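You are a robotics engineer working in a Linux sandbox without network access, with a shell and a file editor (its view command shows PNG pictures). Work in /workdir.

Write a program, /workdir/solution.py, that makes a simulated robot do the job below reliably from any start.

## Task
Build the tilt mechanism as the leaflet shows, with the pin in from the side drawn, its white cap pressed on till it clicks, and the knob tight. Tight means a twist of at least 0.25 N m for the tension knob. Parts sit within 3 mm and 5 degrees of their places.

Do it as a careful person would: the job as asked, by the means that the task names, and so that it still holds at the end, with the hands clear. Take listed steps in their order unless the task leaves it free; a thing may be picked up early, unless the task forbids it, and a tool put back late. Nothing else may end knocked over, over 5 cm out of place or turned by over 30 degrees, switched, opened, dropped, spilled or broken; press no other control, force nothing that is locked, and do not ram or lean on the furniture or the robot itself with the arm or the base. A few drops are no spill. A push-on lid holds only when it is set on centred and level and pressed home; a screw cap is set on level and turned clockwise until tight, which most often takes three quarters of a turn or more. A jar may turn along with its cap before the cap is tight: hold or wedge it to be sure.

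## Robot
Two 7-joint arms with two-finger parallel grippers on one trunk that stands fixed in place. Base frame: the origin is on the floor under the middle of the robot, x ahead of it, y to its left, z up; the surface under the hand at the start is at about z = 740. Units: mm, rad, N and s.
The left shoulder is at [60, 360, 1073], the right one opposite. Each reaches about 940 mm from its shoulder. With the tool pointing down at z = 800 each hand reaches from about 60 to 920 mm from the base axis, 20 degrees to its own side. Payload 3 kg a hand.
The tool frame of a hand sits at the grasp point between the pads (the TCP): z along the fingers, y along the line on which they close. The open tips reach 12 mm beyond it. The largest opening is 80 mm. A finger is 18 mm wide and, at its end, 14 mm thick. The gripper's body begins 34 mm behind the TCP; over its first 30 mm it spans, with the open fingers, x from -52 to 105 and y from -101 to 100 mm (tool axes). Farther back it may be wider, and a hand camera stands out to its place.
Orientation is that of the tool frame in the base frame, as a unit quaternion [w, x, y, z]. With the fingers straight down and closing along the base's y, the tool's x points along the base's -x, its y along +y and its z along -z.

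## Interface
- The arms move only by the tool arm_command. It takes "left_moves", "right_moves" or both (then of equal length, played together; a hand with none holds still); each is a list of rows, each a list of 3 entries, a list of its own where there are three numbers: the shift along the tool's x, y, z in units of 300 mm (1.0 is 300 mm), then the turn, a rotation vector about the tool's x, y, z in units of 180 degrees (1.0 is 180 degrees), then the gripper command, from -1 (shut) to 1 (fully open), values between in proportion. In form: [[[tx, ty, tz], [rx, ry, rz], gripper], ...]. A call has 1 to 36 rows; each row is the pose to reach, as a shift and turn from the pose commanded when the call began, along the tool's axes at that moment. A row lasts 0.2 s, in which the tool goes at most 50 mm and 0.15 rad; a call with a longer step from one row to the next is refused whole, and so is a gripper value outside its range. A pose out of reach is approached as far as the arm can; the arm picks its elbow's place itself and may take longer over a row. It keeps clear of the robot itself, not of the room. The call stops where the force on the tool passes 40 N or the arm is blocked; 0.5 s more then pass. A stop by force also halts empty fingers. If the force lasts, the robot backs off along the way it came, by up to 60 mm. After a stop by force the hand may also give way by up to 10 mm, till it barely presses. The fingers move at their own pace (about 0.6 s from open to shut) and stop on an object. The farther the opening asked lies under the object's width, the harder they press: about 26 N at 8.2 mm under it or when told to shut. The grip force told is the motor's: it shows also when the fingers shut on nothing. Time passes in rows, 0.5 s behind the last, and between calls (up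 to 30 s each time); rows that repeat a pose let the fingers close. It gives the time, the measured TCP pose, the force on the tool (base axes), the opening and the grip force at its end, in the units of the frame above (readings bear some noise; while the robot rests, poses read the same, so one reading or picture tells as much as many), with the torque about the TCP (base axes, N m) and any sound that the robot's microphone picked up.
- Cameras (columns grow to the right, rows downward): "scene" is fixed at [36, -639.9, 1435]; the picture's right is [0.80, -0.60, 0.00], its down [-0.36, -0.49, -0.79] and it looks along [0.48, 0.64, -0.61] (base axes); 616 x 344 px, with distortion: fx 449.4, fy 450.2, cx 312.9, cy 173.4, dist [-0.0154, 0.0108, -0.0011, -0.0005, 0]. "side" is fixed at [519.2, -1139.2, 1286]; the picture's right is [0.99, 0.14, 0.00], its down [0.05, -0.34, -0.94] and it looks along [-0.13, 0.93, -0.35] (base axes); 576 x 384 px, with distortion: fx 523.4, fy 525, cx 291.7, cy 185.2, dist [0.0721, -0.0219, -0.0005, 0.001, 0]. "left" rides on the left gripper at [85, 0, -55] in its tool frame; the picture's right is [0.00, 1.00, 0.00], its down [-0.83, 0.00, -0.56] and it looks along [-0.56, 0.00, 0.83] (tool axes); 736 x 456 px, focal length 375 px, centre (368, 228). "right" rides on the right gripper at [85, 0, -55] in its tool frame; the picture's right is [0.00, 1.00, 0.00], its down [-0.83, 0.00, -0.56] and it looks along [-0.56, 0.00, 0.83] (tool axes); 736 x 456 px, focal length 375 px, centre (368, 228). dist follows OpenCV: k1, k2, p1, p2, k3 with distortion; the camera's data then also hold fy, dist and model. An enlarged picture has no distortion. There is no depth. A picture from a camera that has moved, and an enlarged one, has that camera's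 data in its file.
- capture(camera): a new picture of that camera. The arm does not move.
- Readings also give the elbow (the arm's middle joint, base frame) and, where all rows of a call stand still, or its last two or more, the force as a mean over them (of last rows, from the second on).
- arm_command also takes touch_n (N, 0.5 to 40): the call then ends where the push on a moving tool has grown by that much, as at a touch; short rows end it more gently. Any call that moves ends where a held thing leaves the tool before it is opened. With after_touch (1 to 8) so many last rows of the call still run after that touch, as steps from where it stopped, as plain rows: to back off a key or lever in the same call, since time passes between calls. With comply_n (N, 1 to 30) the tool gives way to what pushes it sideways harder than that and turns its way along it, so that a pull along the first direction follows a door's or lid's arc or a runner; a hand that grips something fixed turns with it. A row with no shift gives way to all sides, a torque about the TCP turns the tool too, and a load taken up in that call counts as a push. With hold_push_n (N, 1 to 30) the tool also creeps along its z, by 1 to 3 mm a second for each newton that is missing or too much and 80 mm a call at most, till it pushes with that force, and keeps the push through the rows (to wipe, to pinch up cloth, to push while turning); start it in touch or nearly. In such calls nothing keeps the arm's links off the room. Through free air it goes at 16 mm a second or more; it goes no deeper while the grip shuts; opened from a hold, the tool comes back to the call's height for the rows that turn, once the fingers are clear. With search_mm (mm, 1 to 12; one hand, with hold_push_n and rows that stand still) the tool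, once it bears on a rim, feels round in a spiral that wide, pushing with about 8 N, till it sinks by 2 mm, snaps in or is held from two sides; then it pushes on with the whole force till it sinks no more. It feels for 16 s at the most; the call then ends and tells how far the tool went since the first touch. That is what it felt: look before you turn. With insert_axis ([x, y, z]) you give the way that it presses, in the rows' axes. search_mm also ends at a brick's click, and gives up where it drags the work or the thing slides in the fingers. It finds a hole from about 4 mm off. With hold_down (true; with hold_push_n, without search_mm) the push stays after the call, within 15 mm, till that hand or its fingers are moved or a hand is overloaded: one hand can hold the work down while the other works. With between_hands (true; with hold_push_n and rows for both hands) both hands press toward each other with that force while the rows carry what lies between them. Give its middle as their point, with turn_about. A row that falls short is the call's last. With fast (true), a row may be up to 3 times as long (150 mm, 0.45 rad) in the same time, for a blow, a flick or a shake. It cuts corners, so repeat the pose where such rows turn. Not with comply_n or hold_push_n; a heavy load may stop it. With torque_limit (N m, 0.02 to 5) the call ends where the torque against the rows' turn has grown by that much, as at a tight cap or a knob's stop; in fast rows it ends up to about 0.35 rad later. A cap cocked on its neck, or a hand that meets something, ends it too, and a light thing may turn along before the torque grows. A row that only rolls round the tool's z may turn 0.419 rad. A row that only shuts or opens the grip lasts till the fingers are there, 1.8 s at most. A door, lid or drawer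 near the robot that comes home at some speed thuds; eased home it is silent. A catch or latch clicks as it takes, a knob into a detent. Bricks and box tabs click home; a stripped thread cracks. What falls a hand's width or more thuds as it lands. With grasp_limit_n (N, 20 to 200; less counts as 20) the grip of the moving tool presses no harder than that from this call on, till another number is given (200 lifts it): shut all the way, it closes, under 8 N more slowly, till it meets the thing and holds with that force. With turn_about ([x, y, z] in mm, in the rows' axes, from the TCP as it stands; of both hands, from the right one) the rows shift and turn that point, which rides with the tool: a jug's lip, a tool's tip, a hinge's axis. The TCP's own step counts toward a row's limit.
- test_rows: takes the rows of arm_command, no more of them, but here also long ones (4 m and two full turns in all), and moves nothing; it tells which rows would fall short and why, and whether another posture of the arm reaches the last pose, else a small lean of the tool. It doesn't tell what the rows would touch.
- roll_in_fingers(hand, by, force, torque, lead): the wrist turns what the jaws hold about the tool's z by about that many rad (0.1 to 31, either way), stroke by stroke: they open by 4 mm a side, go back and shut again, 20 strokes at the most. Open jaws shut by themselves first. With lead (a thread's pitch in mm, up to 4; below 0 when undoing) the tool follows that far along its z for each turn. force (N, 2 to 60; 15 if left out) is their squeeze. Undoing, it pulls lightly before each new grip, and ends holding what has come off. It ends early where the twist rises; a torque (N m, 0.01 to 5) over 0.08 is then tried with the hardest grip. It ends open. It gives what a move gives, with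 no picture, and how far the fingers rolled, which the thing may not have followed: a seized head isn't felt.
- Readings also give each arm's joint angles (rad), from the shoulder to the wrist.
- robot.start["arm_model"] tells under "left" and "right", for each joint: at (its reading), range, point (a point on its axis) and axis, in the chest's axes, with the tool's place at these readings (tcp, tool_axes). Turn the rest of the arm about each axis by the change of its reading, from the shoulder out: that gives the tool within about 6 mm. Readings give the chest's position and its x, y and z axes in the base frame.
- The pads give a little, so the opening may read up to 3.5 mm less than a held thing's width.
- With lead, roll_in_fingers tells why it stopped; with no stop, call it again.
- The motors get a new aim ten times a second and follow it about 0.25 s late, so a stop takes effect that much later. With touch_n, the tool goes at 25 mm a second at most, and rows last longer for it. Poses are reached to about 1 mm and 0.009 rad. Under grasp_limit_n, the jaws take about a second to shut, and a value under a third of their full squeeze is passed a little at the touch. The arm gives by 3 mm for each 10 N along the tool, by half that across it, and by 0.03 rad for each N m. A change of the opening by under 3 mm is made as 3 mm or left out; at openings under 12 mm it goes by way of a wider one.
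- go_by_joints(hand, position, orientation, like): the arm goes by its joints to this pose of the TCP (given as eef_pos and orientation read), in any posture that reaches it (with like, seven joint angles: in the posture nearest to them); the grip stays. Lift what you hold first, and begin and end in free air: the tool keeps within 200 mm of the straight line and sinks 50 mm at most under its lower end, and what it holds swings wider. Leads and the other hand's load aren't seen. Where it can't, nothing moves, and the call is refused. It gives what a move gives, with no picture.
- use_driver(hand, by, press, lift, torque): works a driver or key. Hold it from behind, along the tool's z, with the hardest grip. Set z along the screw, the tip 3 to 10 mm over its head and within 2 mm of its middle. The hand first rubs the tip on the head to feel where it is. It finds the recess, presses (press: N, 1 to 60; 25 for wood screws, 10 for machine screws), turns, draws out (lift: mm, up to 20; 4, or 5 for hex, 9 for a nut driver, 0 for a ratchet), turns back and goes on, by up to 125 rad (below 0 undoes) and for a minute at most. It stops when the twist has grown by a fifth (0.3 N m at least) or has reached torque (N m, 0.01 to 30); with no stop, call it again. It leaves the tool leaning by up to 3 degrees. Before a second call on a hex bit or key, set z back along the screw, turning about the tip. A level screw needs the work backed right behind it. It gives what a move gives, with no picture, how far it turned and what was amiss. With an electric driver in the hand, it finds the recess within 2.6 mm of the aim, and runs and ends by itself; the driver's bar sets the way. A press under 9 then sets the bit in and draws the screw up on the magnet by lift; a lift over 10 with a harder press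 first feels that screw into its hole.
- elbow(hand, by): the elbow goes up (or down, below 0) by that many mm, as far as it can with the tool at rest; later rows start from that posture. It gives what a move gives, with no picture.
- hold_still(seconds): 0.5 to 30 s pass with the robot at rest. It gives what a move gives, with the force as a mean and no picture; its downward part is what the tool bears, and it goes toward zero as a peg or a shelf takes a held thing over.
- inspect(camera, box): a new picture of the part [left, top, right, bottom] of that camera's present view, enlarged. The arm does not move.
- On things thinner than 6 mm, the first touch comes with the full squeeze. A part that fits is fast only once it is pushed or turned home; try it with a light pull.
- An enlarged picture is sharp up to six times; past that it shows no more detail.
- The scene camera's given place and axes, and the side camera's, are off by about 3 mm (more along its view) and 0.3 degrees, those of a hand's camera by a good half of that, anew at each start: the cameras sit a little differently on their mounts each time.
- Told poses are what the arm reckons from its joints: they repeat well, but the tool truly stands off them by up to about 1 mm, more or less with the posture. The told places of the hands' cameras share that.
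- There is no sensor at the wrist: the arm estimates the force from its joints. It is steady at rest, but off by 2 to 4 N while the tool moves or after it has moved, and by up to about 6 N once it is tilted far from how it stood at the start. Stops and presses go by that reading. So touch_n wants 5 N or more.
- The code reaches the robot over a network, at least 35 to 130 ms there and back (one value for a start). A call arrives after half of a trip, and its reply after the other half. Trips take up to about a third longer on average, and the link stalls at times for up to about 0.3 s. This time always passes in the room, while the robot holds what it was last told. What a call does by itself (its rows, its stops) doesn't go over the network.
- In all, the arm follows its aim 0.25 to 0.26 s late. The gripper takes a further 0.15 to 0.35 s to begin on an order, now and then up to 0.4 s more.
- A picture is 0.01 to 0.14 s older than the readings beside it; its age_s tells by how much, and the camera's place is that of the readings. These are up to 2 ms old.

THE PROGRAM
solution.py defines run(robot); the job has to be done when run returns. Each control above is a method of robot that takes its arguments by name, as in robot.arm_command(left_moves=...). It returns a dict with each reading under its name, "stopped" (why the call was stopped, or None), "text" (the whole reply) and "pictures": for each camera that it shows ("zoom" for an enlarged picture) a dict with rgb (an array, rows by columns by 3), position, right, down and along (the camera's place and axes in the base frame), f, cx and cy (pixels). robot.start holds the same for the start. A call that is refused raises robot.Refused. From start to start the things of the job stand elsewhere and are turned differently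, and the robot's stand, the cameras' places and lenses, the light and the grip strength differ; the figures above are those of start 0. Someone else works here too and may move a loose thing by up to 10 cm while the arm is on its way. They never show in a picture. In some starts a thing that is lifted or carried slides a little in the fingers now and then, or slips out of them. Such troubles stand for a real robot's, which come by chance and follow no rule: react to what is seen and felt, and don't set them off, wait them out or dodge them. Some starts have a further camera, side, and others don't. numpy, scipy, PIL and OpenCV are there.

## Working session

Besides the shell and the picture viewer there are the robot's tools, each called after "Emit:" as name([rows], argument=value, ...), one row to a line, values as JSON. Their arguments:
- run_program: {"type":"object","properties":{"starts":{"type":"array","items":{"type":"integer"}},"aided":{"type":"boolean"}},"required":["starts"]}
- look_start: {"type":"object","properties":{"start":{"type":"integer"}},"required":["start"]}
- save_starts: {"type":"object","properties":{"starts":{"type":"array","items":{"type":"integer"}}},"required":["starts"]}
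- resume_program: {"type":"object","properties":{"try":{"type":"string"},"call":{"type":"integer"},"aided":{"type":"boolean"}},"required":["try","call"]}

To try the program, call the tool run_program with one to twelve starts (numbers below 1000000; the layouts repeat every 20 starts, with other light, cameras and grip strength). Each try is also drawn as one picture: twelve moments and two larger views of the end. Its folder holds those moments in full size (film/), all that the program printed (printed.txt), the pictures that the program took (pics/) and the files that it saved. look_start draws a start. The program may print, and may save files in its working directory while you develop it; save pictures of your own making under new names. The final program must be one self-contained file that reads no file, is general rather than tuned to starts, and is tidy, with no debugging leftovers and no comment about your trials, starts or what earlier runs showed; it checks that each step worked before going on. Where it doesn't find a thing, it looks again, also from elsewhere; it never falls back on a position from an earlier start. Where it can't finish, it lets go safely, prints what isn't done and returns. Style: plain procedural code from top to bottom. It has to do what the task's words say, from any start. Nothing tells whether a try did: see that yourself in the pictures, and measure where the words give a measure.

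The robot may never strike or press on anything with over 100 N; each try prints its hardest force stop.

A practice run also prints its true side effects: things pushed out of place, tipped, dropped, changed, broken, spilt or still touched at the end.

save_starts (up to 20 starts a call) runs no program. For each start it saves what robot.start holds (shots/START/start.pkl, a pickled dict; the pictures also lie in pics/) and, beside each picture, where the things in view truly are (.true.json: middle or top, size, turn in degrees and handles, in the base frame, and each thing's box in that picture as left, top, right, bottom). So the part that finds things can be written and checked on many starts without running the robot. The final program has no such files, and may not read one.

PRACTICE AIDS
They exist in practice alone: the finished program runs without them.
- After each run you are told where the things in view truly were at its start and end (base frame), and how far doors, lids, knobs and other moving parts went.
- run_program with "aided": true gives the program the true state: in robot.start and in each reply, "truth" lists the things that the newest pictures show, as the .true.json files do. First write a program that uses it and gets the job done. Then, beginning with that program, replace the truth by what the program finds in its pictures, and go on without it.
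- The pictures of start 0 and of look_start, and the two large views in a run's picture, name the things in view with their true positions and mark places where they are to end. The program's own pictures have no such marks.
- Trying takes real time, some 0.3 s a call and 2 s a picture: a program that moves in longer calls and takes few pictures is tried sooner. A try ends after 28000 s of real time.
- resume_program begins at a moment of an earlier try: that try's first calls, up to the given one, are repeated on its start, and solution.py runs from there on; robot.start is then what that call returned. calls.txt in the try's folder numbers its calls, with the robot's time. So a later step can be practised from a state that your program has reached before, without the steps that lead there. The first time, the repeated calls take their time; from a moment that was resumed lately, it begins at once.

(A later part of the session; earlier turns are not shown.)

```bash
cd /workdir && cat p1_geom.py p2_parts.py
```

```text
import re
from contextlib import suppress
from itertools import product
from types import SimpleNamespace

import cv2
import numpy as np
from scipy.spatial import cKDTree
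from scipy.spatial.transform import Rotation

PI = np.pi


# ---------------------------------------------------------------- poses (4 x 4, mm and rad)

def pose(at=(0, 0, 0), turn=(0, 0, 0)):
    T = np.eye(4)
    T[:3, :3] = cv2.Rodrigues(np.array(turn, float))[0]
    T[:3, 3] = at
    return T


def flat(x, y, z, yaw=0.0):
    return pose((x, y, z), (0, 0, yaw))


def inv(T):
    return np.linalg.inv(T)


def apply(T, points):
    return np.asarray(points, float) @ T[:3, :3].T + T[:3, 3]


def six(T):
    """Shift and rotation vector of a pose."""
    return np.r_[T[:3, 3], Rotation.from_matrix(T[:3, :3]).as_rotvec()]


def yaw_of(T):
    return np.arctan2(T[1, 0], T[0, 0])


def level(T):
    return flat(*T[:3, 3], yaw_of(T))


def shifted(T, by):
    return pose(by) @ T


def at_height(T, z):
    return shifted(T, (0, 0, z - T[2, 3]))


def down(at, yaw=0.0, tilt=0.0):
    """A tool pose with the fingers down and the camera looking toward yaw; tilt raises the camera."""
    return flat(*at, yaw) @ pose(turn=(0, tilt, 0)) @ pose(turn=(0, PI, 0))


def apart(A, B):
    """How far two poses are apart, in mm, with a radian counted as 80."""
    return length(six(inv(A) @ B) * (1, 1, 1, 80, 80, 80))


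def wrap(angle):
    return (angle + PI) % (2 * PI) - PI


def length(v):
    return np.linalg.norm(v, axis=-1)


# ---------------------------------------------------------------- shapes

def circle(r, gap=1.5):
    a = np.linspace(0, 2 * PI, max(16, int(2 * PI * r / gap)), endpoint=False)
    return r * np.c_[np.cos(a), np.sin(a)]


def rectangle(x0, x1, y0, y1):
    return [(x0, y0), (x1, y0), (x1, y1), (x0, y1)]


def rounded(corners, r):
    """A polygon with its corners rounded off."""
    corners, out = np.array(corners, float), []
    for a, b, c in zip(np.roll(corners, 1, 0), corners, np.roll(corners, -1, 0)):
        u, v = (a - b) / length(a - b), (c - b) / length(c - b)
        cut = r / np.tan(np.arccos(u @ v) / 2)
        out += [b + cut * ((1 - t) ** 2 * u + t ** 2 * v) for t in np.linspace(0, 1, 7)]
    return np.array(out)


def trace(line, z, gap):
    """Evenly spaced points, each with its direction, along a closed line at height z."""
    line = np.r_[line, line[:1]]
    run = np.r_[0, np.cumsum(length(np.diff(line, axis=0)))]
    s = np.linspace(0, run[-1], max(16, int(run[-1] / gap)), endpoint=False) + gap / 2
    a, b = (np.c_[np.interp(t, run, line[:, 0]), np.interp(t, run, line[:, 1]), t * 0 + z] for t in (s, s + 0.01))
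    return np.c_[a, (b - a) / np.maximum(length(b - a), 1e-9)[:, None]]


def solid(section, heights, edges, at):
    """A body for hiding tests: its section as a bitmap of 8 cells to the mm, a little shrunk."""
    low = section.min(0) - 1
    cells = np.zeros(((section.max(0) + 1 - low) * 8).astype(int)[::-1], np.uint8)
    cv2.fillPoly(cells, [np.round((section - low) * 8 * 16).astype(np.int32)], 1, shift=4)
    return dict(cells=cv2.erode(cells, np.ones((5, 5))), low=low, heights=heights, section=section,
                edges=np.concatenate(edges), at=at, back=inv(at))


def prism(outline, z0, z1, at=np.eye(4), gap=2.0, holes=(), scales=(1, 1)):
    outline = np.array(outline, float)
    edges = [trace(line * scale, z, gap) for line in (outline, *holes) for z, scale in zip((z0, z1), scales)]
    if len(outline) <= 8:
        edges += [[[x, y, z, 0, 0, 1]] for x, y in outline for z in np.arange(z0 + gap / 2, z1, gap)]
    return solid(outline * min(scales), (z0, z1), edges, at)


def lathe(profile, at=np.eye(4), gap=1.5):
    """A turned body; the profile (radius, height) runs counterclockwise from its underside."""
    profile = np.array(profile, float)
    edges = [trace(circle(r, 0.3), z, gap) for r, z in profile if r > 0]
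    body = solid(profile, None, edges, at)
    if profile[0, 0] == 0:
        body = solid(np.r_[profile, profile[::-1] * (-1, 1)], None, edges, at)
    return dict(body, profile=profile, gap=gap)


def coil(radius, wire, turns, heights):
    """A spring, whose wire is at these heights after these turns; a thin tube stands in for hiding tests."""
    t = np.arange(0, turns[-1], 0.02)
    line = np.c_[radius * np.cos(2 * PI * t), radius * np.sin(2 * PI * t), np.interp(t, turns, heights)]
    along = np.gradient(line, axis=0)
    rows = np.c_[line, along / length(along)[:, None]]
    tube = rectangle(radius - wire / 2, radius + wire / 2, heights[0], heights[-1] - 1)
    return dict(solid(np.array(tube), None, [rows], np.eye(4)), wire=wire)


def outline_rows(body, eye):
    """The points and directions of a body's edges, and of the lines where it curves out of the eye's sight."""
    rows, side, away = [body["edges"]], np.arctan2(eye[1], eye[0]), length(eye[:2])
    if body["heights"]:
        return rows[0]
    if "wire" in body:
        out = np.cross(rows[0][:, 3:], eye - rows[0][:, :3])
        out = np.c_[out * body["wire"] / length(out)[:, None], out * 0]
        return np.r_[rows[0] + out, rows[0] - out]
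    for (r0, z0), (r1, z1) in zip(body["profile"], body["profile"][1:]):
        if z1 - z0 < 2 or min(r0, r1) == 0:
            continue
        cosine = (r0 + (r1 - r0) / (z1 - z0) * (eye[2] - z0)) / max(away, 1e-6)
        if abs(cosine) < 1:
            t = np.arange(body["gap"] / 2, z1 - z0, body["gap"])[:, None] / (z1 - z0)
            for a in (side + np.arccos(cosine), side - np.arccos(cosine)):
                p, q = (np.array([r * np.cos(a), r * np.sin(a), z]) for r, z in ((r0, z0), (r1, z1)))
                rows.append(np.c_[p + t * (q - p), np.tile((q - p) / length(q - p), (len(t), 1))])
    return np.concatenate(rows)


def cloud(shape, T):
    return np.concatenate([apply(T @ body["at"], body["edges"][::2, :3]) for body in shape])


def inside(shape, points):
    """Which of the points, given in the shape's frame, lie within it."""
    hit = np.zeros(len(points), bool)
    for body in shape:
        p = apply(body["back"], points)
        if body["heights"]:
            near = np.flatnonzero((p[:, 2] > body["heights"][0] + 0.15) & (p[:, 2] < body["heights"][1] - 0.15))
            q = p[near, :2]
        else:
            near, q = np.arange(len(p)), np.c_[np.hypot(p[:, 0], p[:, 1]), p[:, 2]]
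        q = (q - body["low"]) * 8 + 0.5
        rows, cols = body["cells"].shape
        ok = (q[:, 0] > 0) & (q[:, 1] > 0) & (q[:, 0] < cols) & (q[:, 1] < rows)
        hit[near[ok]] |= body["cells"][q[ok, 1].astype(int), q[ok, 0].astype(int)] > 0
    return hit


# ---------------------------------------------------------------- fitting a shape to pictures

def project(view, points):
    p = apply(view["back"], points)
    return p[..., :2] / np.maximum(p[..., 2:], 1.0) * view["f"] + view["centre"]


def make_view(picture, shift=(0, 0, 0)):
    """A picture with its camera's pose, moved by shift."""
    T = np.eye(4)
    T[:3, :3] = Rotation.from_matrix(np.array([picture[k] for k in ("right", "down", "along")]).T).as_matrix()
    T[:3, 3] = np.add(picture["position"], shift)
    rgb = np.asarray(picture["rgb"], np.float32)
    return dict(T=T, back=inv(T), f=picture["f"], centre=np.array([picture["cx"], picture["cy"]]) - 0.5,
                size=np.array(rgb.shape[1::-1]), soft=cv2.GaussianBlur(rgb, (0, 0), 0.8), hand=[])


def silhouette(view, things, margin):
    """The pixels of a view that these shapes, each with its pose, cover, and so many pixels round them."""
    mask = np.zeros(view["size"][::-1], np.uint8)
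    for shape, T in things:
        for body in shape:
            line = cv2.convexHull(project(view, cloud([body], T)).astype(np.int32))
            if body["heights"] and np.ptp(body["heights"]) < 4:
                face = np.insert(body["section"], 2, body["heights"][1], axis=1)
                line = project(view, apply(T @ body["at"], face)).astype(np.int32)
            cv2.polylines(cv2.fillPoly(mask, [line], 1), [line], True, 1, 2 * margin)
    return mask > 0


def visible_edges(view, shape, T, others=()):
    """The edge points of a shape at pose T that the view shows, in the shape's frame."""
    eye, rows = apply(inv(T), view["T"][:3, 3]), []
    for body in shape:
        e = outline_rows(body, apply(body["back"], eye))
        rows.append(np.c_[apply(body["at"], e[:, :3]), e[:, 3:] @ body["at"][:3, :3].T])
    rows = np.concatenate(rows)
    uv = project(view, apply(T, rows[:, :3]))
    rows = rows[((uv > 3) & (uv < view["size"] - 4)).all(1)]
    ray = (eye - rows[:, :3]) / length(eye - rows[:, :3])[:, None]
    seen = np.abs((ray * rows[:, 3:]).sum(1)) < 0.97
    steps = np.r_[0.5, 1:40:1.2, 40:150:2.5]
    for thing, at in [(shape, T), *others]:
        k = np.flatnonzero(seen)
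        path = rows[k, None, :3] + steps[:, None] * ray[k, None]
        seen[k] = ~inside(thing, apply(inv(at) @ T, path.reshape(-1, 3))).reshape(len(k), len(steps)).any(1)
    for thing, at in view["hand"]:
        k = np.flatnonzero(seen)
        path = eye - np.minimum(np.arange(56, 220, 2.0), length(eye - rows[k, :3])[:, None])[..., None] * ray[k, None]
        seen[k] = ~inside(thing, apply(inv(at) @ T, path.reshape(-1, 3))).reshape(path.shape[:2]).any(1)
    return rows[seen]


def measure_edges(view, rows, T, reach):
    """For each edge point: how the pose moves it across the edge, and the offsets (mm) and
    weights of the strongest edges that the picture has within reach of it."""
    points = apply(T, rows[:, :3])
    uv = project(view, points)
    along = project(view, apply(T, rows[:, :3] + 0.1 * rows[:, 3:])) - uv
    along /= length(along)[:, None]
    across = along[:, ::-1] * (1, -1)
    scale = view["f"] / apply(view["back"], points)[:, 2]
    moves = [project(view, apply(T @ pose(d[:3], d[3:]), rows[:, :3])) - uv for d in np.eye(6) * 1e-3]
    slope = np.stack([(m * across).sum(1) for m in moves], 1) * 1e3 / scale[:, None]
    s = np.arange(-int(reach * np.median(scale)) - 4, int(reach * np.median(scale)) + 5)
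    line = uv[:, None] + s[:, None] * across[:, None]
    tone = sum(cv2.remap(view["soft"], (line + t * along[:, None]).astype(np.float32), None, cv2.INTER_LINEAR,
                         borderMode=cv2.BORDER_REPLICATE) for t in (-3, -1.5, 0, 1.5, 3)) / 5
    step = length(tone[:, 2:] - tone[:, :-2])
    a, b, c = step[:, :-2], step[:, 1:-1], step[:, 2:]
    contrast = b / (tone[:, 2:-2].mean(2) + 30)
    peak = np.where((b >= a) & (b > c), contrast, 0)
    best = np.argsort(-peak, 1)[:, :5]
    offset = s[2:-2] + 0.5 * (c - a) / np.maximum(2 * b - a - c, 1e-6)
    offset, peak = np.take_along_axis(offset, best, 1), np.take_along_axis(peak, best, 1)
    noise = np.clip(3 * np.median(contrast), 0.03, 0.1)
    weight = peak ** 4 / (peak ** 4 + noise ** 4) * np.sqrt(peak / np.maximum(peak[:, :1], 1e-6))
    return slope, np.where(peak > 0, offset, 0) / scale[:, None], weight, np.maximum(0.1, 0.6 / scale)


def fit(views, shape, guess, slack, others=(), reach=4.0):
    """The pose near the guess that lays the shape's edges on those of the views, the share of its edge points
    found there, and their number. slack: how far the guess may be off, along and about the shape's axes."""
    T, slack, share = guess, np.maximum(slack, 1e-5), 0.0
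    for stage, span in enumerate((reach, max(reach / 2.5, 1.2), 1.0)):
        found = [(view, visible_edges(view, shape, T, others)) for view in views]
        found = [measure_edges(view, rows, T, span) for view, rows in found if len(rows) > 10]
        if not found:
            return guess, 0.0, 0
        slope, offset, weight, sharp = (np.concatenate(x) for x in zip(*found))
        off = six(inv(guess) @ T)
        spread = np.minimum(slack, span / 2 / np.maximum(np.abs(slope).max(0), 1e-6))
        tries = np.random.default_rng(stage).normal(size=(12 if stage == 0 else 3, 6)) * spread
        tries[0] = 0
        for blur in np.r_[np.geomspace(span / 3, 0.08, 12), 0, 0, 0]:
            width = np.maximum(blur, sharp)[:, None]
            miss = offset - (tries @ slope.T)[..., None]
            match = weight * np.exp(-0.5 * (miss / width) ** 2)
            pull = match / (match.sum(2, keepdims=True) + 0.1) / (4 * width ** 2)
            normal = np.einsum("kn,ni,nj->kij", pull.sum(2), slope, slope, optimize=True) + np.diag(slack ** -2.0)
            push = (pull * miss).sum(2) @ slope - (off + tries) / slack ** 2
            tries = tries + 1.3 * np.linalg.solve(normal, push[..., None])[..., 0]
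        best = np.argmax(np.log(match.sum(2) + 0.1).sum(1) / 4 - 0.5 * (((off + tries) / slack) ** 2).sum(1))
        T = T @ pose(tries[best, :3], tries[best, 3:])
        share = ((np.abs(miss[best]) < 2.5 * width) & (weight > 0.3)).any(1).sum() / max(len(weight), 50)
    return T, float(share), len(weight)


# ---------------------------------------------------------------- the parts and the hand

ACROSS = pose(turn=(PI / 2, 0, 0))              # a section drawn in x and z, extruded toward -y
LENGTHWISE = flat(0, 0, 0, PI / 2) @ ACROSS     # a section drawn in y and z, extruded toward x
ALONG = pose(turn=(0, PI / 2, 0))               # a turned body whose axis is x
TABLE, MAT = 740.0, 3.0
BOLT_X, BOLT_TOP, PEGS_X, PIVOT_Z, CHEEK_Y = 50.0, 96.0, (79.0, -66.0), 28.0, 30.0


def plate_shape():
    ear = np.array([(95, 40), (100, 68), (68, 72), (50, 40)], float)
    outline = rounded(np.r_[ear, ear[::-1] * (-1, 1), -ear, ear[::-1] * (1, -1)], 9.8)
    slots = [circle(4, 0.5) * (1.38, 1) + (x, y) for x in (-83, 83) for y in (-57, 57)]
    cheek = [(-56, 3.9), (56, 3.9), (56, 17.8), (20.1, 43.8), (-20.1, 43.8), (-56, 17.8)]
    bore = [circle(4.75, 0.3) + (0, PIVOT_Z)]
    posts = [lathe([(0, 3.9), (4, 3.9), (4, top - 1), (3, top), (0, top)], flat(x, 0, 0))
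             for x, top in ((PEGS_X[0], 12.9), (PEGS_X[1], 12.9), (BOLT_X, BOLT_TOP))]
    return [prism(outline, 0, 3.9, gap=3, holes=slots), prism(cheek, 26.5, CHEEK_Y, ACROSS, holes=bore),
            prism(cheek, -CHEEK_Y, -26.5, ACROSS, holes=bore), *posts]


def knob_shape():
    a = np.linspace(0, 2 * PI, 120, endpoint=False)
    star = (24.3 + 2.67 * np.cos(6 * a))[:, None] * np.c_[np.cos(a), np.sin(a)]
    return [prism(star, 11, 25, gap=1.5, scales=(0.968, 1)), prism(star, 25, 28, gap=1.5, scales=(1, 0.888)),
            lathe([(0, 0), (12.05, 0), (13.08, 11), (0, 11)])]


def finger_shape():
    """The finger on the tool's +y side, with its pad's face in y = 0."""
    face = [(-8.6, -5.4), (8.6, -5.4), (8.6, 9.5), (6.3, 11.8), (-6.3, 11.8), (-8.6, 9.5)]
    shank = [(8.4, -5.4), (14.4, -5.4), (25.4, -21.9), (25.4, -34), (16.9, -34), (16.9, -21.9)]
    return [prism(face, -9.5, 0, ACROSS, gap=1), prism(face, -14.4, -9.5, ACROSS, gap=1),
            prism(shank, -9.75, 9.75, LENGTHWISE, gap=1)]


FINGER = finger_shape()
SHAPES = {
    "plate": plate_shape(),
    "stop": [lathe([(4.6, 0), (12, 0), (12, 10), (5.6, 10), (4.6, 8.95)], gap=1)],
    "housing": [prism(rectangle(-80, 92, -25.5, 25.5), 0, 27.5, holes=[circle(4.6, 0.3) + (BOLT_X, 0)]),
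                prism(circle(4.8, 0.3) + (0, 14), -25.5, 25.5, ACROSS, gap=1.5),
                lathe([(13.8, 27.5), (19.85, 27.5), (18, 60), (13.8, 60)], flat(-45, 0, 0))],
    "pin": [lathe([(0, -14), (8, -14), (9, -13), (9, 0), (0, 0)], ALONG, gap=1),
            lathe([(0, 0), (4, 0), (4, 70.8), (2.8, 72), (0, 72)], ALONG, gap=1)],
    "cap": [lathe([(0, -17), (7.8, -17), (9, -15.8), (9, 0), (5.75, 0), (4.3, -1.45), (4.3, -11), (0, -11)], ALONG,
                  gap=1)],
    "cup": [lathe([(4.5, 0), (20, 0), (20, 11), (17.95, 11), (16.75, 9.8), (16.75, 3), (4.5, 3)])],
    "spring": [coil(13.45, 2.45, (0, 0.8, 4.7, 5.5), (2.5, 4.6, 35.4, 37.5))],
    "cover": [lathe([(20, 0), (24.4, 0), (21.9, 27), (4.45, 27), (4.45, 25), (18, 25)])],
    "knob": knob_shape(),
}
FORK = [(-8, -19.5), (8, -19.5), (8, 1), (4.5, 1), (4.5, -4), (-4.5, -4), (-4.5, 1), (-8, 1)]
CRADLES = {     # each a board with posts, in the frame of the part that lies on it
    "pin": [prism(rectangle(-24, 86, -20, 20), -30, -19.5), *(prism(FORK, x, x + 6, LENGTHWISE) for x in (5, 50))],
    "cap": [prism(rectangle(-28.5, 11.5, -24, 24), -29, -18.5), prism(rectangle(-15, -2, -13, 13), -18.5, -5)],
}
MAT_SHAPE = [prism(rectangle(-130, 130, -110, 110), 0, MAT)]
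BOUNDS = {name: np.percentile(cloud(shape, np.eye(4)), (0, 100), axis=0).T for name, shape in SHAPES.items()}
MIDDLES = {name: bounds.mean(1) for name, bounds in BOUNDS.items()}

# Colours as log(red / green), log(blue / green) and log(brightness), against the bare table.
COLOURS = dict(table=(0, 0, 0), dark=(0.02, 0.06, -0.7), red=(0.77, -0.25, -0.3), blue=(-0.09, 0.17, -0.35),
               gold=(0.23, -0.7, -0.15), wood=(0.25, -0.33, -0.2), green=(-0.1, -0.1, -0.05), white=(0.04, -0.04, 0.5))


def looks(colour, outline, heights, yaws=1, middle=(0, 0, 0), alike=(0,), least=1.15):
    """How a thing shows from above: an outline of one colour between two heights, to be tried at so many yaws;
    where that outline's middle is in the thing's frame; the turns that leave it much the same; the least score."""
    return SimpleNamespace(colour=colour, outline=np.array(outline, float), heights=heights, yaws=yaws, least=least,
                           middle=pose(middle), alike=[pose(middle, (0, 0, a)) @ inv(pose(middle)) for a in alike])


LOOKS = {   # the pin and the cap are told by their wooden cradles
    "mat": looks("green", MAT_SHAPE[0]["section"], [MAT], 36, least=0.8),
    "plate": looks("dark", SHAPES["plate"][0]["section"], [MAT + 2], 45, alike=(0, PI)),
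    "stop": looks("red", circle(12), [0, 10]),
    "housing": looks("blue", rectangle(-86, 86, -25.5, 25.5), [0, 27], 45, (6, 0, 0), (0, PI)),
    "pin": looks("wood", rectangle(-57, 57, -20, 20), [0, 11], 36, (32, 0, -30), (0, PI), 1.0),
    "cap": looks("wood", rectangle(-20, 20, -24, 24), [0, 11], 18, (-8.5, 0, -29), np.arange(4) * PI / 2, 0.95),
    "cup": looks("gold", circle(20), [0, 11]),
    "spring": looks("gold", circle(16), [2, 38], alike=np.arange(8) * PI / 4),
    "cover": looks("dark", circle(23), [0, 27]),
    "knob": looks("dark", circle(24), [12, 27], alike=np.arange(3) * PI / 9),
}
UPSIDE_DOWN = {name: [pose(2 * MIDDLES[name], (PI, 0, 0)) @ T for T in LOOKS[name].alike] for name in ("cup", "cover", "knob")}
ROUND = ("stop", "cup", "spring", "cover", "knob")
PIN_SLOPE = 0.07
PITCHES = {     # how far a part that has fallen may lie tipped about its y
    "plate": [0], "pin": [-0.3, PIN_SLOPE, 0.4], "cap": [-PI / 2, 0, PI / 2], "stop": np.arange(3) * PI / 4,
    "spring": np.arange(3) * PI / 4, **dict.fromkeys(UPSIDE_DOWN, np.arange(5) * PI / 4)}
HUBS = dict(MIDDLES, pin=(-7, 0, 0), housing=(-45, 0, 47))      # the middle of what is gripped


def handling(width, force, folds, grips, entry=0.0, drop=0.0):
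    """How a part is held: its width, the squeeze, its symmetry about the upright, and tool poses in its frame,
    the best first; how far from its seat it first meets the others, and how far above the seat it is let go."""
    return SimpleNamespace(width=width, force=force, grips=grips, entry=entry, drop=drop,
                           folds=[flat(0, 0, 0, 2 * PI * k / folds) for k in range(folds)])


def leaning(height, tilts=(0, -0.15, -0.3)):
    return [down((0, 0, height), 0, tilt) for tilt in tilts]


PARTS = {
    "plate": handling(60, 200, 1, [down((0, 0, 33), 0, -0.3), down((3, 0, 33), PI), down((-15, 0, 33))]),
    "stop": handling(24, 20, 24, leaning(15, (0, 0.18, -0.15, -0.3)), 9),
    "housing": handling(37, 200, 1, [down((-45, 0, 54), yaw) for yaw in (-PI / 2, PI / 2)], 82),
    "pin": handling(18, 20, 1, [down((-14, 0, 4), 0, -0.33)], 72),
    "cap": handling(18, 20, 1, [down((-14.5, 0, 8.5), 0, -0.33)], 11.5),
    "cup": handling(40, 20, 24, leaning(15), 54.5, 9),
    "spring": handling(32, 20, 24, leaning(34), 51.5),
    "cover": handling(45, 20, 24, leaning(22), 35.3),
    "knob": handling(46, 20, 6, leaning(24), 2),
}
# Where a part can be taken, however it lies: a point, its width there, and whether the jaws close on its ends.
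HOLDS = {name: [(HUBS[name], part.width, False)] for name, part in PARTS.items()}
HOLDS["pin"] += [((x, 0, 0), 8, False) for x in range(14, 63, 12)]
HOLDS["cap"] += [(HUBS["cap"], 17, True)]
SEATS = {   # in the plate's frame, whose x points to the bolt's end
    "stops": [flat(x, 0, 4) for x in PEGS_X],
    "housing": flat(0, 0, 14),
    "pin": flat(0, CHEEK_Y, PIVOT_Z - 0.3, -PI / 2),
    "cap": flat(0, -CHEEK_Y - 0.5, PIVOT_Z - 0.7, PI / 2),
    "cup": flat(BOLT_X, 0, 41.5),
    "spring": flat(BOLT_X, 0, 44.5),
    "cover": flat(BOLT_X, 0, 60.7),
    "knob": flat(BOLT_X, 0, 94.6),
}
KNOB_HOME_Z, THREAD_PITCH = 87.7, 1.25
SURELY_TIGHT = 0.6      # N m: the 0.25 that is asked for, and room for the error of the reading


def hand_boxes(shut, wide):
    """Boxes (x, y and z ranges, in the tool's frame) round the hand, with the jaws between these openings."""
    a, b = shut / 2, wide / 2
    finger = np.array([(-8.6, 8.6, a, b + 14.4, -6, 12), (-10, 10, a + 8, b + 20, -14, -6),
                       (-10, 10, a + 11, b + 25.5, -34, -14)])
    body = [(-18, 18, -100, 100, -70, -34), (-27, 27, -100, 100, -100, -70), (-52, -28, -16, 16, -80, -44),
            (72, 108, -13, 13, -81, -49), (29, 84, -13, 13, -94, -74), (-55, 55, -55, 55, -260, -94)]
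    return np.r_[finger, finger[:, [0, 1, 3, 2, 4, 5]] * (1, 1, -1, -1, 1, 1), body]
```

```bash
cd /workdir && cat p3_arm.py
```

```text
# ---------------------------------------------------------------- moving and looking

SHOULDER = {"left": np.array([60.0, 360, 1073]), "right": np.array([60.0, -360, 1073])}
SIDE = {"left": 1, "right": -1}
OTHER = {"left": "right", "right": "left"}
state = SimpleNamespace()


class Setback(Exception):
    """A step did not work and may be tried again."""


def call(control, **arguments):
    try:
        reply = getattr(state.robot, control)(**arguments)
    except state.robot.Refused as why:
        raise Setback(f"{control} was refused: {why}")
    state.reading = {**state.reading, **reply}
    state.clicked |= bool(re.search("heard.*(snap|click)", reply["text"]))
    return reply


def tool(hand):
    w, x, y, z = state.reading[hand + "_orientation"]
    return pose(state.reading[hand + "_eef_pos"], Rotation.from_quat([x, y, z, w]).as_rotvec())


def opening(hand):
    return state.reading[hand + "_opening"]


def wrist_turn(hand, T):
    """The yaw at the middle of the wrist's range for a tool pose, and the pose's yaw from there."""
    x, y, _ = T[:3, 3] - 207 * T[:3, 2] - SHOULDER[hand]
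    middle = np.arctan2(y, x) - SIDE[hand] * PI / 4
    return middle, wrap(np.arctan2(-T[0, 1], T[1, 1]) - middle)


def wrist(hand, T):
    """The middle of the wrist at a tool pose, and the height of its underside."""
    out = apply(inv(T), SHOULDER[hand]) * (1, 1, 0)
    out /= length(out)
    middle, axle = apply(T, 88 * out - (0, 0, 207)), T[:3, :3] @ np.cross(out, (0, 0, 1))
    return middle, middle[2] - 55 - 100 * abs(axle[2])


def posture(hand, goal):
    """The joint angles for a tool pose with the elbow upright, or None where the arm has none."""
    arm = {key: np.array(value, float) for key, value in state.reading["arm_model"][hand].items()}
    middle, turn = wrist_turn(hand, goal)
    q = np.array([-SIDE[hand] * middle - PI / 4, 0.3, 0, 2.0, 0, 0.8, SIDE[hand] * turn - PI / 4])
    for _ in range(12):
        T, axes, points = pose(state.reading["chest position"]), [], []
        for point, axis, angle in zip(arm["point"], arm["axis"], q - arm["at"]):
            axes.append(T[:3, :3] @ axis)
            points.append(apply(T, point))
            T = T @ pose(point, axis * angle) @ pose(-point)
        at, R = apply(T, arm["tcp"]), T[:3, :3] @ arm["tool_axes"].T
        miss = np.r_[goal[:3, 3] - at, 200 * np.cross(R.T, goal[:3, :3].T).sum(0)]
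        if length(miss) < 1:
            spare = np.minimum(q - arm["range"][:, 0], arm["range"][:, 1] - q)
            return q if (spare > (0.12, 0.12, 0.12, 0.03, 0.12, 0.12, 0.12)).all() else None
        slope = np.c_[np.cross(axes, at - np.array(points)), 400 * np.array(axes)] * (np.arange(7) != 2)[:, None]
        q += np.clip(np.linalg.solve(slope @ slope.T + np.eye(7), slope @ miss), -0.5, 0.5)
    return None


def way(hand, start, goal, step=40.0):
    """Poses from start to goal, on a straight line and round the way that the wrist can turn."""
    a, b = (sum(wrist_turn(hand, T)) for T in (start, goal))
    lean = flat(0, 0, 0, -a) @ start
    bend = six(inv(lean) @ flat(0, 0, 0, -b) @ goal)[3:]
    shift = goal[:3, 3] - start[:3, 3]
    count = int(max(length(shift) / step, np.hypot(b - a, length(bend)) / min(0.13, step / 150))) + 1
    poses = []
    for t in np.arange(1, count + 1) / count:
        T = flat(0, 0, 0, a + t * (b - a)) @ lean @ pose(turn=t * bend)
        T[:3, 3] = start[:3, 3] + t * shift
        poses.append(T)
    return poses


def commanded(hand):
    """The pose that rows count from: the last aim, blended with the reading unless the arm fell short."""
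    off = 0.4 * six(inv(state.aim[hand]) @ tool(hand))
    return state.aim[hand] @ pose(off[:3], off[3:]) if apart(state.aim[hand], tool(hand)) < 2.5 else tool(hand)


def row(hand, step):
    """The row for a step, which is a pose in the tool's frame."""
    return [list(six(step)[:3] / 300), list(six(step)[3:] / PI), state.jaws[hand] / 40 - 1]


def follow(ways, **options):
    """Take one hand or both through their lists of poses. Tells why the move was cut short, or None."""
    count = max(map(len, ways.values()))
    for first in range(0, count, 14):
        rows = {}
        for hand, poses in ways.items():
            start, poses = commanded(hand), (poses + poses[-1:] * count)[first:min(first + 14, count)]
            if (length(six(inv(start) @ poses[0]).reshape(2, 3)) > (49, 0.148)).any():
                return "out of reach"
            rows[hand + "_moves"], state.aim[hand] = [row(hand, inv(start) @ T) for T in poses], poses[-1]
        stopped = call("arm_command", **rows, **options)["stopped"]
        for hand in ways:
            check_hold(hand)
        if stopped:
            return stopped
    return None


def move(goals, step=40.0, **options):
    """Move one hand or both straight to their goals. Tells why the move was cut short, or None."""
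    return follow({hand: way(hand, commanded(hand), goal, step) for hand, goal in goals.items()}, **options)


def go(hand, goal, within=3.0, step=40.0, **options):
    """Move through free air, and correct until the tool is within so many mm of the goal."""
    for _ in range(4):
        stopped = move({hand: goal}, step, **options)
        if stopped:
            raise Setback(f"the {hand} hand was stopped: {stopped}")
        if apart(tool(hand), goal) < within:
            return
    if apart(tool(hand), goal) > within + 3:
        raise Setback(f"the {hand} hand falls short")


def creep(hand, goal, within=3.0):
    """Go slowly, stopping at a touch."""
    go(hand, goal, within, 20, touch_n=12)


def set_jaws(hand, width, force=200):
    state.jaws[hand] = float(np.clip(width, 0, 80))
    call("arm_command", grasp_limit_n=force, **{hand + "_moves": [row(hand, np.eye(4))] * 2})


def check_hold(hand):
    """Notice that a part has left the fingers."""
    held = state.held.get(hand)
    if held and (opening(hand) < max(held.width - 8, held.width / 2) or "left the tool" in str(state.reading["stopped"])):
        state.slipped[held.name] = hand, tool(hand) @ state.held.pop(hand).pose
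        raise Setback(f"the {held.name} has slipped out of the fingers")


def fingers(width):
    """Both fingers, in the tool's frame."""
    return [dict(body, at=T @ body["at"], back=body["back"] @ inv(T))
            for T in (flat(0, width / 2, 0), flat(0, -width / 2, 0, PI)) for body in FINGER]


def in_hand(hand):
    """The shape and pose of a hand's fingers, and of what they hold."""
    held = [state.held[hand]] if hand in state.held else []
    return [(fingers(opening(hand)), tool(hand))] + [(SHAPES[part.name], tool(hand) @ part.pose) for part in held]


def calibrate(hand):
    """Find where a hand's camera truly sits, from where it shows the hand's own fingers."""
    view = make_view(call("capture", camera=hand)["pictures"][hand])
    T, share, _ = fit([view], fingers(opening(hand)), tool(hand), [2.5, 1.5, 2.5, 0.002, 0.001, 0.002], reach=6)
    if share > state.cameras[hand].share:
        state.cameras[hand] = SimpleNamespace(
            share=share, mount=inv(tool(hand)) @ view["T"], shift=-six(inv(tool(hand)) @ T)[:3], f=view["f"],
            centre=view["centre"], size=view["size"])


def camera_view(hand):
    """The geometry of the view that a hand's camera has now."""
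    return dict(vars(state.cameras[hand]), back=inv(tool(hand) @ state.cameras[hand].mount))


def look(hand, points=None):
    """A view from a hand's camera: the whole of it, or enlarged to the part that shows the points."""
    camera = state.cameras[hand]
    if points is None:
        picture = call("capture", camera=hand)["pictures"][hand]
    else:
        uv = np.clip(project(camera_view(hand), points), 0, camera.size)
        size = camera.size * np.clip((np.ptp(uv, axis=0) / camera.size).max(), 1 / 6, 1)
        low = np.clip((uv.min(0) + uv.max(0) - size) / 2, 0, camera.size - size)
        picture = call("inspect", camera=hand, box=[int(v) for v in np.r_[low, low + size]])["pictures"]["zoom"]
    view = make_view(picture, tool(hand)[:3, :3] @ camera.shift)
    view["hand"] = in_hand(hand)
    return view
```

```bash
cd /workdir && cat p4_find.py
```

```text
# ---------------------------------------------------------------- finding things on the table

CELL, CORNER, CELLS = 3.0, np.array([150.0, -650.0]), (334, 467)     # a grid over the table, x by y
VIEWPOINTS = [(620, 190, 0.4), (450, 190, 0.4), (690, 230, 0.2), (540, 320, 0.4), (380, 290, 0.4), (680, 130, 0.4),
              (530, 130, 0.2)]                                       # x, y to the hand's own side, tilt
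LABEL = {colour: number for number, colour in enumerate(COLOURS)}


def sure(name):
    """The share of edges that makes a match; more for the plain cap, once its cradle may be empty."""
    return 0.72 if name == "cap" and name in state.cradles else 0.55


def rays_through(view, pixels):
    return np.insert((pixels - view["centre"]) / view["f"], 2, 1, axis=-1) @ view["T"][:3, :3].T


def colour_map(view, grey):
    """The label of the nearest colour for each pixel, given the table's grey.
    It is -1 where the hand hides the table, or where that is seen at too flat an angle."""
    r, g, b = np.moveaxis(np.log((view["soft"] + 4) / (grey + 4)), 2, 0)
    tone = np.stack([r - g, b - g, (r + g + b) / 3], 2)
    labels = np.argmin([length((tone - colour) / (1, 1, 5)) for colour in COLOURS.values()], 0).astype(np.float32)
    rays = rays_through(view, np.indices(view["size"]).T)
    labels[silhouette(view, view["hand"], 10) | (rays[..., 2] > -0.33 * length(rays))] = -1
    return labels


def footprint(view, colour, heights):
    """Over the grid: 1 where the view shows the colour at all of these heights, -1 where not, 0 where it can't tell."""
    lens, layers = np.r_[np.c_[np.eye(2) * view["f"], view["centre"]], [[0, 0, 1]]], []
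    for z in heights:
        cell_to_pixel = lens @ view["back"][:3] @ [[0, CELL, CORNER[0]], [CELL, 0, CORNER[1]], [0, 0, TABLE + z], [0, 0, 1]]
        seen = cv2.warpPerspective(view["labels"], cell_to_pixel, CELLS[::-1], borderValue=-1,
                                   flags=cv2.INTER_NEAREST | cv2.WARP_INVERSE_MAP)
        layers.append(np.where(seen == LABEL[colour], 1, np.where(seen < 0, 0, -1)))
    return np.min(layers, 0).astype(np.float32)


def stencil(outline, yaw, half):
    """An outline, turned by yaw and filled in, on a square of the grid with so many cells to each side."""
    corners = (np.array(outline) @ flat(0, 0, 0, yaw)[:2, :2].T / CELL + half)[:, ::-1]
    return cv2.fillPoly(np.zeros((2 * half + 1,) * 2, np.float32), [np.round(corners * 16).astype(np.int32)], 1, shift=4)


def note_leaflet(view):
    """Place the leaflet, ahead of the robot: it leans back from the line that has the most white behind it
    and the least before and beside it."""
    state.white += footprint(view, "white", [0]) > 0
    sheet, round_it, yaws = rectangle(0, 60, -212, 212), rectangle(-45, 60, -250, 250), np.arange(-0.5, 0.5, 0.03)
    scores = np.array([cv2.filter2D(np.minimum(state.white, 2), -1, 2 * stencil(sheet, yaw, 90) - stencil(round_it, yaw, 90))
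                       for yaw in yaws])
    scores[..., np.abs(CORNER[1] + CELL * np.arange(CELLS[1])) > 260] = 0
    k, *cell = np.unravel_index(scores.argmax(), scores.shape)
    face = [(0.68 * z, y, z) for z in range(0, 270, 12) for y in range(-228, 229, 12)]
    state.leaflet = apply(flat(*(CORNER + CELL * np.array(cell)), TABLE, yaws[k]), face)


def blank_leaflet(view):
    """Take the leaflet with its drawings out of a view's labels."""
    points = state.leaflet[apply(view["back"], state.leaflet)[:, 2] > 60]
    if len(points):
        cv2.fillConvexPoly(view["labels"], cv2.convexHull(project(view, points).astype(np.int32)), -1)


def sightings(view, name):
    """Rough poses, each after its score, at which the view shows the colour and the outline of a thing."""
    sign = LOOKS[name]
    cells = cv2.GaussianBlur(footprint(view, sign.colour, sign.heights), (0, 0), 0.7)
    half = int(length(sign.outline).max() / CELL) + 5
    marked = np.argwhere(cells > 0.5)
    if len(marked) < 10:
        return []
    low, high = np.maximum(marked.min(0) - half, 0), marked.max(0) + half
    yaws, scores, found = np.linspace(0, PI, sign.yaws, endpoint=False), [], []
    for yaw in yaws:
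        body = stencil(sign.outline, yaw, half)
        core, rim = cv2.erode(body, None), cv2.dilate(body, None, iterations=2) - body
        scores.append(cv2.filter2D(cells[low[0]:high[0], low[1]:high[1]], -1, core / core.sum() - rim / rim.sum(),
                                   borderType=cv2.BORDER_CONSTANT))
    best = np.max(scores, 0)
    while len(found) < 3 and best.max() > sign.least:
        i, j = np.unravel_index(best.argmax(), best.shape)
        T = flat(*(CORNER + CELL * (low + (i, j))), 0, yaws[np.argmax([score[i, j] for score in scores])])
        found.append((best[i, j], at_height(T, ground(T[None, :3, 3], but=name)[0]) @ inv(sign.middle)))
        cv2.circle(best, (int(j), int(i)), half, 0, -1)
    return found


def ground(points, but=None):
    """The heights under points of the table, or of the mat, the plate or a cradle's board, but for one of these."""
    slabs = [("mat", MAT_SHAPE, at_height(T, TABLE)) for T in state.places["mat"]]
    slabs += [("plate", SHAPES["plate"], T) for T in state.places["plate"]]
    slabs += [(name, CRADLES[name], T) for name, T in state.cradles.items()]
    heights = np.full(len(points), TABLE)
    for name, (body, *_), T in slabs:
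        over = inside([body], apply(inv(T), points) * (1, 1, 0) + (0, 0, body["heights"][1] - 1)) & (name != but)
        heights[over] = np.maximum(heights[over], T[2, 3] + body["heights"][1])
    return heights


def depth(points):
    """How far the deepest of the points lies under the ground."""
    return (ground(points) - points[:, 2]).max()


def resting(name, T):
    """The pose of a part, moved down or up till the part stands on the ground."""
    return shifted(T, (0, 0, depth(cloud(SHAPES[name], T))))


def left_lying(name, T):
    """The pose in which a part comes to stand when it is let go nearly upright; a pin sinks onto its tip."""
    return resting(name, level(T) @ pose(turn=(0, PIN_SLOPE * (name == "pin"), 0)))


def laid_pin(view, T):
    """The pose of a pin with head and tip on the ground that a view shows where it would show a pin at pose T."""
    eye, ends = view["T"][:3, 3], apply(T, [(0, 0, 0), (70, 0, 0)])
    head, tip = eye + (ends - eye) * ((ground(ends) + (9, 4) - eye[2]) / (ends[:, 2] - eye[2]))[:, None]
    x, y, z = tip - head
    return flat(*head, np.arctan2(y, x)) @ pose(turn=(0, -z / 70, 0))


def settled(name, T):
    """A measured pose, made level where it nearly is; a pin or cap gets its z as near to up as it can be."""
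    if name in CRADLES:
        T = level(T) @ pose(turn=(0, np.arctan2(-T[2, 0], length(T[:2, 0])), 0))
    return level(T) if T[2, 2] > np.cos(0.04) else T


def middle_of(name, T):
    return apply(T, MIDDLES[name])[:2]


def known_at(at, within):
    """The known places of parts that have their middle near a point."""
    return [T for name in SHAPES for T in state.places[name] if length(middle_of(name, T) - at) < within]


def covered(name, at):
    """Whether a point lies within the outline of a known part or cradle of another kind."""
    known = [(kind, T) for kind in SHAPES if kind not in CRADLES for T in state.places[kind]] + list(state.cradles.items())
    return any(cv2.pointPolygonTest(LOOKS[kind].outline.astype(np.float32),
                                    tuple(apply(inv(level(T) @ LOOKS[kind].middle), (*at, 0))[:2]), False) > 0
               for kind, T in known if kind != name)


def plate():
    return state.places["plate"][0]


def scenery():
    """The name and pose of each part that is known to be on the table or on the plate."""
    built = [(name, T @ seat) for T in state.places["plate"] for name, seat in state.built]
    return [(name, T) for name in SHAPES for T in state.places[name]] + built


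def things(but=None):
    """The shape and pose of each known part and cradle, but for the part at one place and the cradle that it lies in."""
    cradles = [(CRADLES[name], T) for name, T in state.cradles.items() if but is None or apart(T, but) > 8]
    return cradles + [(SHAPES[name], T) for name, T in scenery() if T is not but]


def holder(name):
    """The hand that holds such a part, or None."""
    return next((hand for hand, held in state.held.items() if held.name == name), None)


def loose(name):
    """How many parts of a kind should be lying about."""
    return 1 + (name == "stop") - bool(holder(name)) - [kind for kind, _ in state.built].count(name)


def missing():
    return [name for name in SHAPES if len(state.places[name]) < loose(name)]


def shape_of(hand, name):
    """The shape of a part; a rubber stop goes oval in the grip."""
    if name != "stop" or holder(name) != hand:
        return SHAPES[name]
    turn = pose(turn=six(state.held[hand].pose)[3:])
    oval = inv(turn) @ np.diag([1.005, (opening(hand) + 1) / PARTS[name].width, 1, 1]) @ turn
    return [dict(body, at=oval, back=inv(oval)) for body in SHAPES[name]]


def refit_pin(view, T, share, guess, others):
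    """Bright steel shows faintly, so let the ground fix the height of a pin that lies on it.
    Any two lines look like its shaft, so its head has to match as well."""
    shape = SHAPES["pin"]
    sunk = depth(cloud(shape, T))
    if sunk > -8:
        laid = [fit([view], shape, laid_pin(view, rough), [3, 3, 0.1, 0, 0.002, 0.05], others) for rough in (T, guess)]
        T, share = max([(T, share - (sunk > 3))] + [(at, part + 0.1) for at, part, _ in laid], key=lambda m: m[1])
    _, head_share, count = fit([view], shape[:1], T, np.zeros(6), others, 1)
    return T, min(share, head_share + 0.15) if count > 60 else share


def see(hand, name, guess, shift=1.5, tilt=0.004, spin=0.02, starts=(np.eye(4),), reach=4.0):
    """The pose of a part in a close view, and how well it matches. Each start is a pose from the guess."""
    shape, slack = shape_of(hand, name), [shift, shift, min(shift, 1.5), tilt, tilt, spin]
    if tilt > 0.04 or guess[2, 2] < np.cos(0.04):
        slack = [shift] * 3 + [max(tilt, 0.05)] * 3
    if name in CRADLES:
        slack[3] = 0
    elif name in ("stop", "cup", "cover"):
        slack[5] = 0
    elif name in ("spring", "knob") and len(starts) > 1:
        slack[5] = yaw_of(LOOKS[name].alike[1]) / 2
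    points = np.concatenate([cloud(shape, guess @ start)[::3] for start in starts])
    view = look(hand, np.concatenate([points + side * (reach + 2) for side in np.r_[np.eye(3), -np.eye(3)]]))
    view["hand"] = view["hand"][:1 if holder(name) == hand else 2]
    others = [(thing, T) for thing, T in things() + in_hand(OTHER[hand])
              if thing is not SHAPES[name] and length((T - guess)[:3, 3]) < 150]
    matches = [fit([view], shape, guess @ start, slack, others, reach) for start in starts]
    T, share, _ = max(matches, key=lambda match: match[1] ** 3 * match[2])
    return refit_pin(view, T, share, guess @ starts[0], others) if name == "pin" and not holder(name) else (T, share)


def in_sight(view, point):
    """The pixel (row, column) at which a view shows a point, or None."""
    pixel = np.round(project(view, point)).astype(int)
    return tuple(pixel[::-1]) if ((pixel >= 0) & (pixel < view["size"])).all() else None


def is_match(view, name, T, share):
    """Whether a fit shows the part, and not merely an empty cradle or the edges of something else."""
    pixel = in_sight(view, apply(T, HUBS[name]))
    return share > sure(name) and (name not in CRADLES or pixel and view["labels"][pixel] not in (-1, LABEL["wood"]))


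def patches(view, name):
    """Points on the table behind those patches of a part's colour that nothing known accounts for, the largest first."""
    if name in CRADLES:
        pale = view["soft"].min(2)
        mask = (pale > 1.12 * cv2.medianBlur(pale.astype(np.uint8), 41)) & (view["labels"] != LABEL["green"])
        known = [(SHAPES[kind][kind == "plate":], T) for kind, T in scenery()]
    else:
        mask = view["labels"] == LABEL[LOOKS[name].colour]
        known = [(SHAPES[kind], T) for kind, T in scenery() if LOOKS[kind].colour == LOOKS[name].colour]
    mask = np.uint8(mask & (view["labels"] >= 0) & ~silhouette(view, known, 4))
    mask = cv2.morphologyEx(cv2.morphologyEx(mask, cv2.MORPH_OPEN, None), cv2.MORPH_CLOSE, None, iterations=2)
    _, _, stats, pixels = cv2.connectedComponentsWithStats(mask)
    rays = rays_through(view, pixels)
    depths = (TABLE - view["T"][2, 3]) / rays[:, 2]
    areas = stats[:, cv2.CC_STAT_AREA] * (depths / view["f"]) ** 2 / np.sort(np.ptp(BOUNDS[name], axis=1))[1:].prod()
    points = view["T"][:3, 3] + depths[:, None] * rays
    on_table = (np.abs(points[:, :2] - state.places["mat"][0][:2, 3] - (20, 0)) < (270, 610)).all(1)
    likely = on_table & (depths > 0) & (areas > 0.12) & (areas < 3)
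    return points[likely][np.argsort(-areas[likely])][:4]


def tumbles(name, point, ray):
    """Poses in which a part may have come to lie, on the ground or on other things, along a ray that rises from a point."""
    near = [(shape, inv(T)) for shape, T in things() if length(T[:3, 3] - point) < 150]
    for pitch in PITCHES[name]:
        for yaw in np.arange(24) * PI / 12:
            spin = flat(0, 0, 0, 4.6 * yaw * (name in ("spring", "knob")))
            T = flat(*point, yaw) @ pose(turn=(0, pitch, 0)) @ spin @ pose(-MIDDLES[name])
            outline = cloud(SHAPES[name], T)[::4]
            for up in np.arange(TABLE - outline[:, 2].min(), 130, 3):
                points = outline + up * ray
                if depth(points) < 1 and not any(inside(shape, apply(back, points)).mean() > 0.05 for shape, back in near):
                    break
            yield shifted(T, up * ray)


def covering(view, name, point, ray):
    """Poses along a ray that rises from a point, turned any way, whose silhouettes best cover the part's colour."""
    weights = np.where(view["labels"] == LABEL[LOOKS[name].colour], 1.0, -1.0 * (view["labels"] >= 0))[::3, ::3]
    bodies = [cloud([body], pose(-MIDDLES[name])) for body in SHAPES[name]]
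    random = np.random.default_rng(0)

    def scored(T):
        mask = np.zeros(weights.shape, np.uint8)
        for points in bodies:
            cv2.fillConvexPoly(mask, cv2.convexHull(np.int32(project(view, apply(T, points)) * 16 / 3)), 1, shift=4)
        return weights[mask > 0].sum(), T
    best = [scored(pose(point + random.uniform(15, 110) * ray, turn)) for turn in Rotation.random(3000, 0).as_rotvec()]
    for count, tries, spread in ((500, 8, 10), (150, 25, 6), (50, 60, 3), (24, 80, 1.5)):
        best = sorted(best, key=lambda entry: -entry[0])[:count]
        for k in list(range(count)) * tries:
            step = random.normal(size=7) * spread
            other = scored(shifted(best[k][1], step[:3] + 2 * step[3] * ray) @ pose(turn=step[4:] / 60))
            best[k] = max(best[k], other, key=lambda entry: entry[0])
    return [T @ pose(-MIDDLES[name]) for _, T in best]


def is_borne(name, T):
    """Whether a part at a pose lies on the ground or on something known."""
    points = cloud(SHAPES[name], T)[::3]
    return -10 < depth(points) < 15 or any(inside(shape, apply(inv(at), points - (0, 0, by))).any()
                                           for shape, at in things() for by in range(0, 12, 3))


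def mirrored(view, name, T):
    """Poses from T in which an end of a round part shows the same, though the part is tilted the other way."""
    ends = [(np.array([0, 0, z]), apply(inv(T), view["T"][:3, 3]) - (0, 0, z)) for z in BOUNDS[name][2]]
    return [pose(end, PI * sight / length(sight)) @ pose(-end) for end, sight in ends if name in ROUND]


def shows_whole(view, name, T):
    """Whether a view shows the whole of a part at a pose, and a good share of it in the part's colour."""
    mask = silhouette(view, [(SHAPES[name], T)], 1)
    return mask[1:-1, 1:-1].sum() == mask.sum() < 4 * np.sum(view["labels"][mask] == LABEL[LOOKS[name].colour])


def notice_fallen(hand, view, name):
    """Look for a missing part in any pose."""
    for point in patches(view, name):
        ray = (view["T"][:3, 3] - point) / (view["T"][2, 3] - point[2])
        rough = covering(view, name, point, ray) if name == "housing" else tumbles(name, point, ray)
        starts = [shifted(T, -point) for T in rough]
        T, share = see(hand, name, pose(point), 15, 0.2, starts=starts, reach=8)
        if name == "pin" and 0.35 < share < 0.8:
            slides = [pose((x, 0, 0)) @ turn for x in range(-27, 28, 9) for turn in LOOKS[name].alike]
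            T, share = see(hand, name, T, 15, 0.2, starts=slides, reach=8)
        if share > sure(name) - 0.15 and is_borne(name, T):
            sunk = depth(cloud(SHAPES[name], T))
            T = shifted(T, sunk * ray * (sunk > -5))
            T, share = see(hand, name, T, 2, 0.1, starts=LOOKS[name].alike + mirrored(view, name, T))
            T, doubt = settled(name, T), 0.2 if name == "housing" else 0.05
            plausible = not known_at(middle_of(name, T), 8) and (name not in ROUND or shows_whole(view, name, T))
            if plausible and is_match(view, name, T, share - doubt):
                return state.places[name].append(T)


def notice(hand, early=False):
    """Enter in state.places what a whole view shows of loose parts where they were not known to be.
    Early views also place the leaflet; later ones also serve to look for parts that have fallen."""
    view = look(hand)
    view["labels"] = colour_map(view, state.grey.setdefault(hand, np.median(view["soft"].reshape(-1, 3), 0)))
    if early:
        note_leaflet(view)
    blank_leaflet(view)
    for score, T in sightings(view, "mat"):
        if score > state.mat_score:
            state.mat_score, state.places["mat"] = score, [T]
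    seen = [(score, name, guess) for name in SHAPES if loose(name) for score, guess in sightings(view, name)]
    confirmed = [T for _, name, guess in seen for T in known_at(middle_of(name, guess), 12)]
    for _, name, guess in sorted(seen, key=lambda s: -s[0] - length(LOOKS[s[1]].outline).max() / 20):
        if known_at(middle_of(name, guess), 12) or covered(name, middle_of(name, guess)):
            continue
        T, share = see(hand, name, guess, 3, spin=0.08, starts=LOOKS[name].alike + UPSIDE_DOWN.get(name, []), reach=6)
        if not is_match(view, name, T, share) or known_at(middle_of(name, T), 12):
            continue
        known, T = state.places[name], settled(name, T)
        stale = [k for k, old in enumerate(known) if not any(old is place for place in confirmed)]
        if len(known) < loose(name):
            known.append(T)
        elif stale:
            known[min(stale, key=lambda k: length(known[k][:2, 3] - T[:2, 3]))] = T
        else:
            continue
        confirmed.append(T)
        if name in CRADLES and (name not in state.cradles or apart(T, state.cradles[name]) > 25):
            state.cradles[name] = at_height(T, TABLE - LOOKS[name].middle[2, 3])
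    if not early and state.places["mat"]:
        for name in missing():
            notice_fallen(hand, view, name)


def survey(at_least=0):
    """Look over the table from one viewpoint after another till every loose part is found."""
    for number, (x, y, tilt) in enumerate(VIEWPOINTS):
        if not missing() and state.places["mat"] and number >= at_least:
            return
        for hand in SIDE:
            if SIDE[hand] * tool(hand)[1, 3] < 50 and state.places["mat"]:
                rest(hand)
        move({hand: at_height(tool(hand), max(tool(hand)[2, 3], 1060)) for hand in SIDE})
        move({hand: down((x, SIDE[hand] * y, 1060), 0, tilt) for hand in SIDE})
        for hand in SIDE:
            if state.cameras[hand].share < 0.65 and hand not in state.held:
                calibrate(hand)
            notice(hand, number < at_least)


def locate(name):
    """The known places of a kind of part, looked for afresh if there are none."""
    if not state.places[name]:
        survey()
    if not state.places[name] or not state.places["mat"]:
        raise Setback(f"the {name} is nowhere to be seen")
    return state.places[name]


def check_plate(hand):
    """Measure where the plate is; where it has gone from its place, forget that and tell so."""
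    T, share = see(hand, "plate", plate(), spin=0.012)
    if share < sure("plate"):
        T, share = see(hand, "plate", plate(), 5, spin=0.06, reach=12)
    if share < sure("plate"):
        state.places["plate"] = []
        raise Setback("the plate is not where it was")
    state.places["plate"] = [level(T)]


def check_grip(hand):
    """Measure how the held part sits in the fingers. Tells whether it could be made out."""
    held = state.held[hand]
    guess = tool(hand) @ held.pose
    T, share = see(hand, held.name, guess, tilt=0.03)
    if share < sure(held.name) + 0.1 or apart(T, guess) > 4:
        slides = [inv(held.pose) @ pose((x, 0, z), (0, pitch, 0)) @ held.pose
                  for x in (0, -6, 6) for z in (0, 7, 14) for pitch in (0, -0.15, 0.15, -0.3, 0.3)]
        T, share = see(hand, held.name, see(hand, held.name, guess, 4, 0.1, starts=slides, reach=7)[0], tilt=0.03)
    seen = share > sure(held.name) - 0.05
    if seen:
        held.pose = inv(tool(hand)) @ T
    return seen
```

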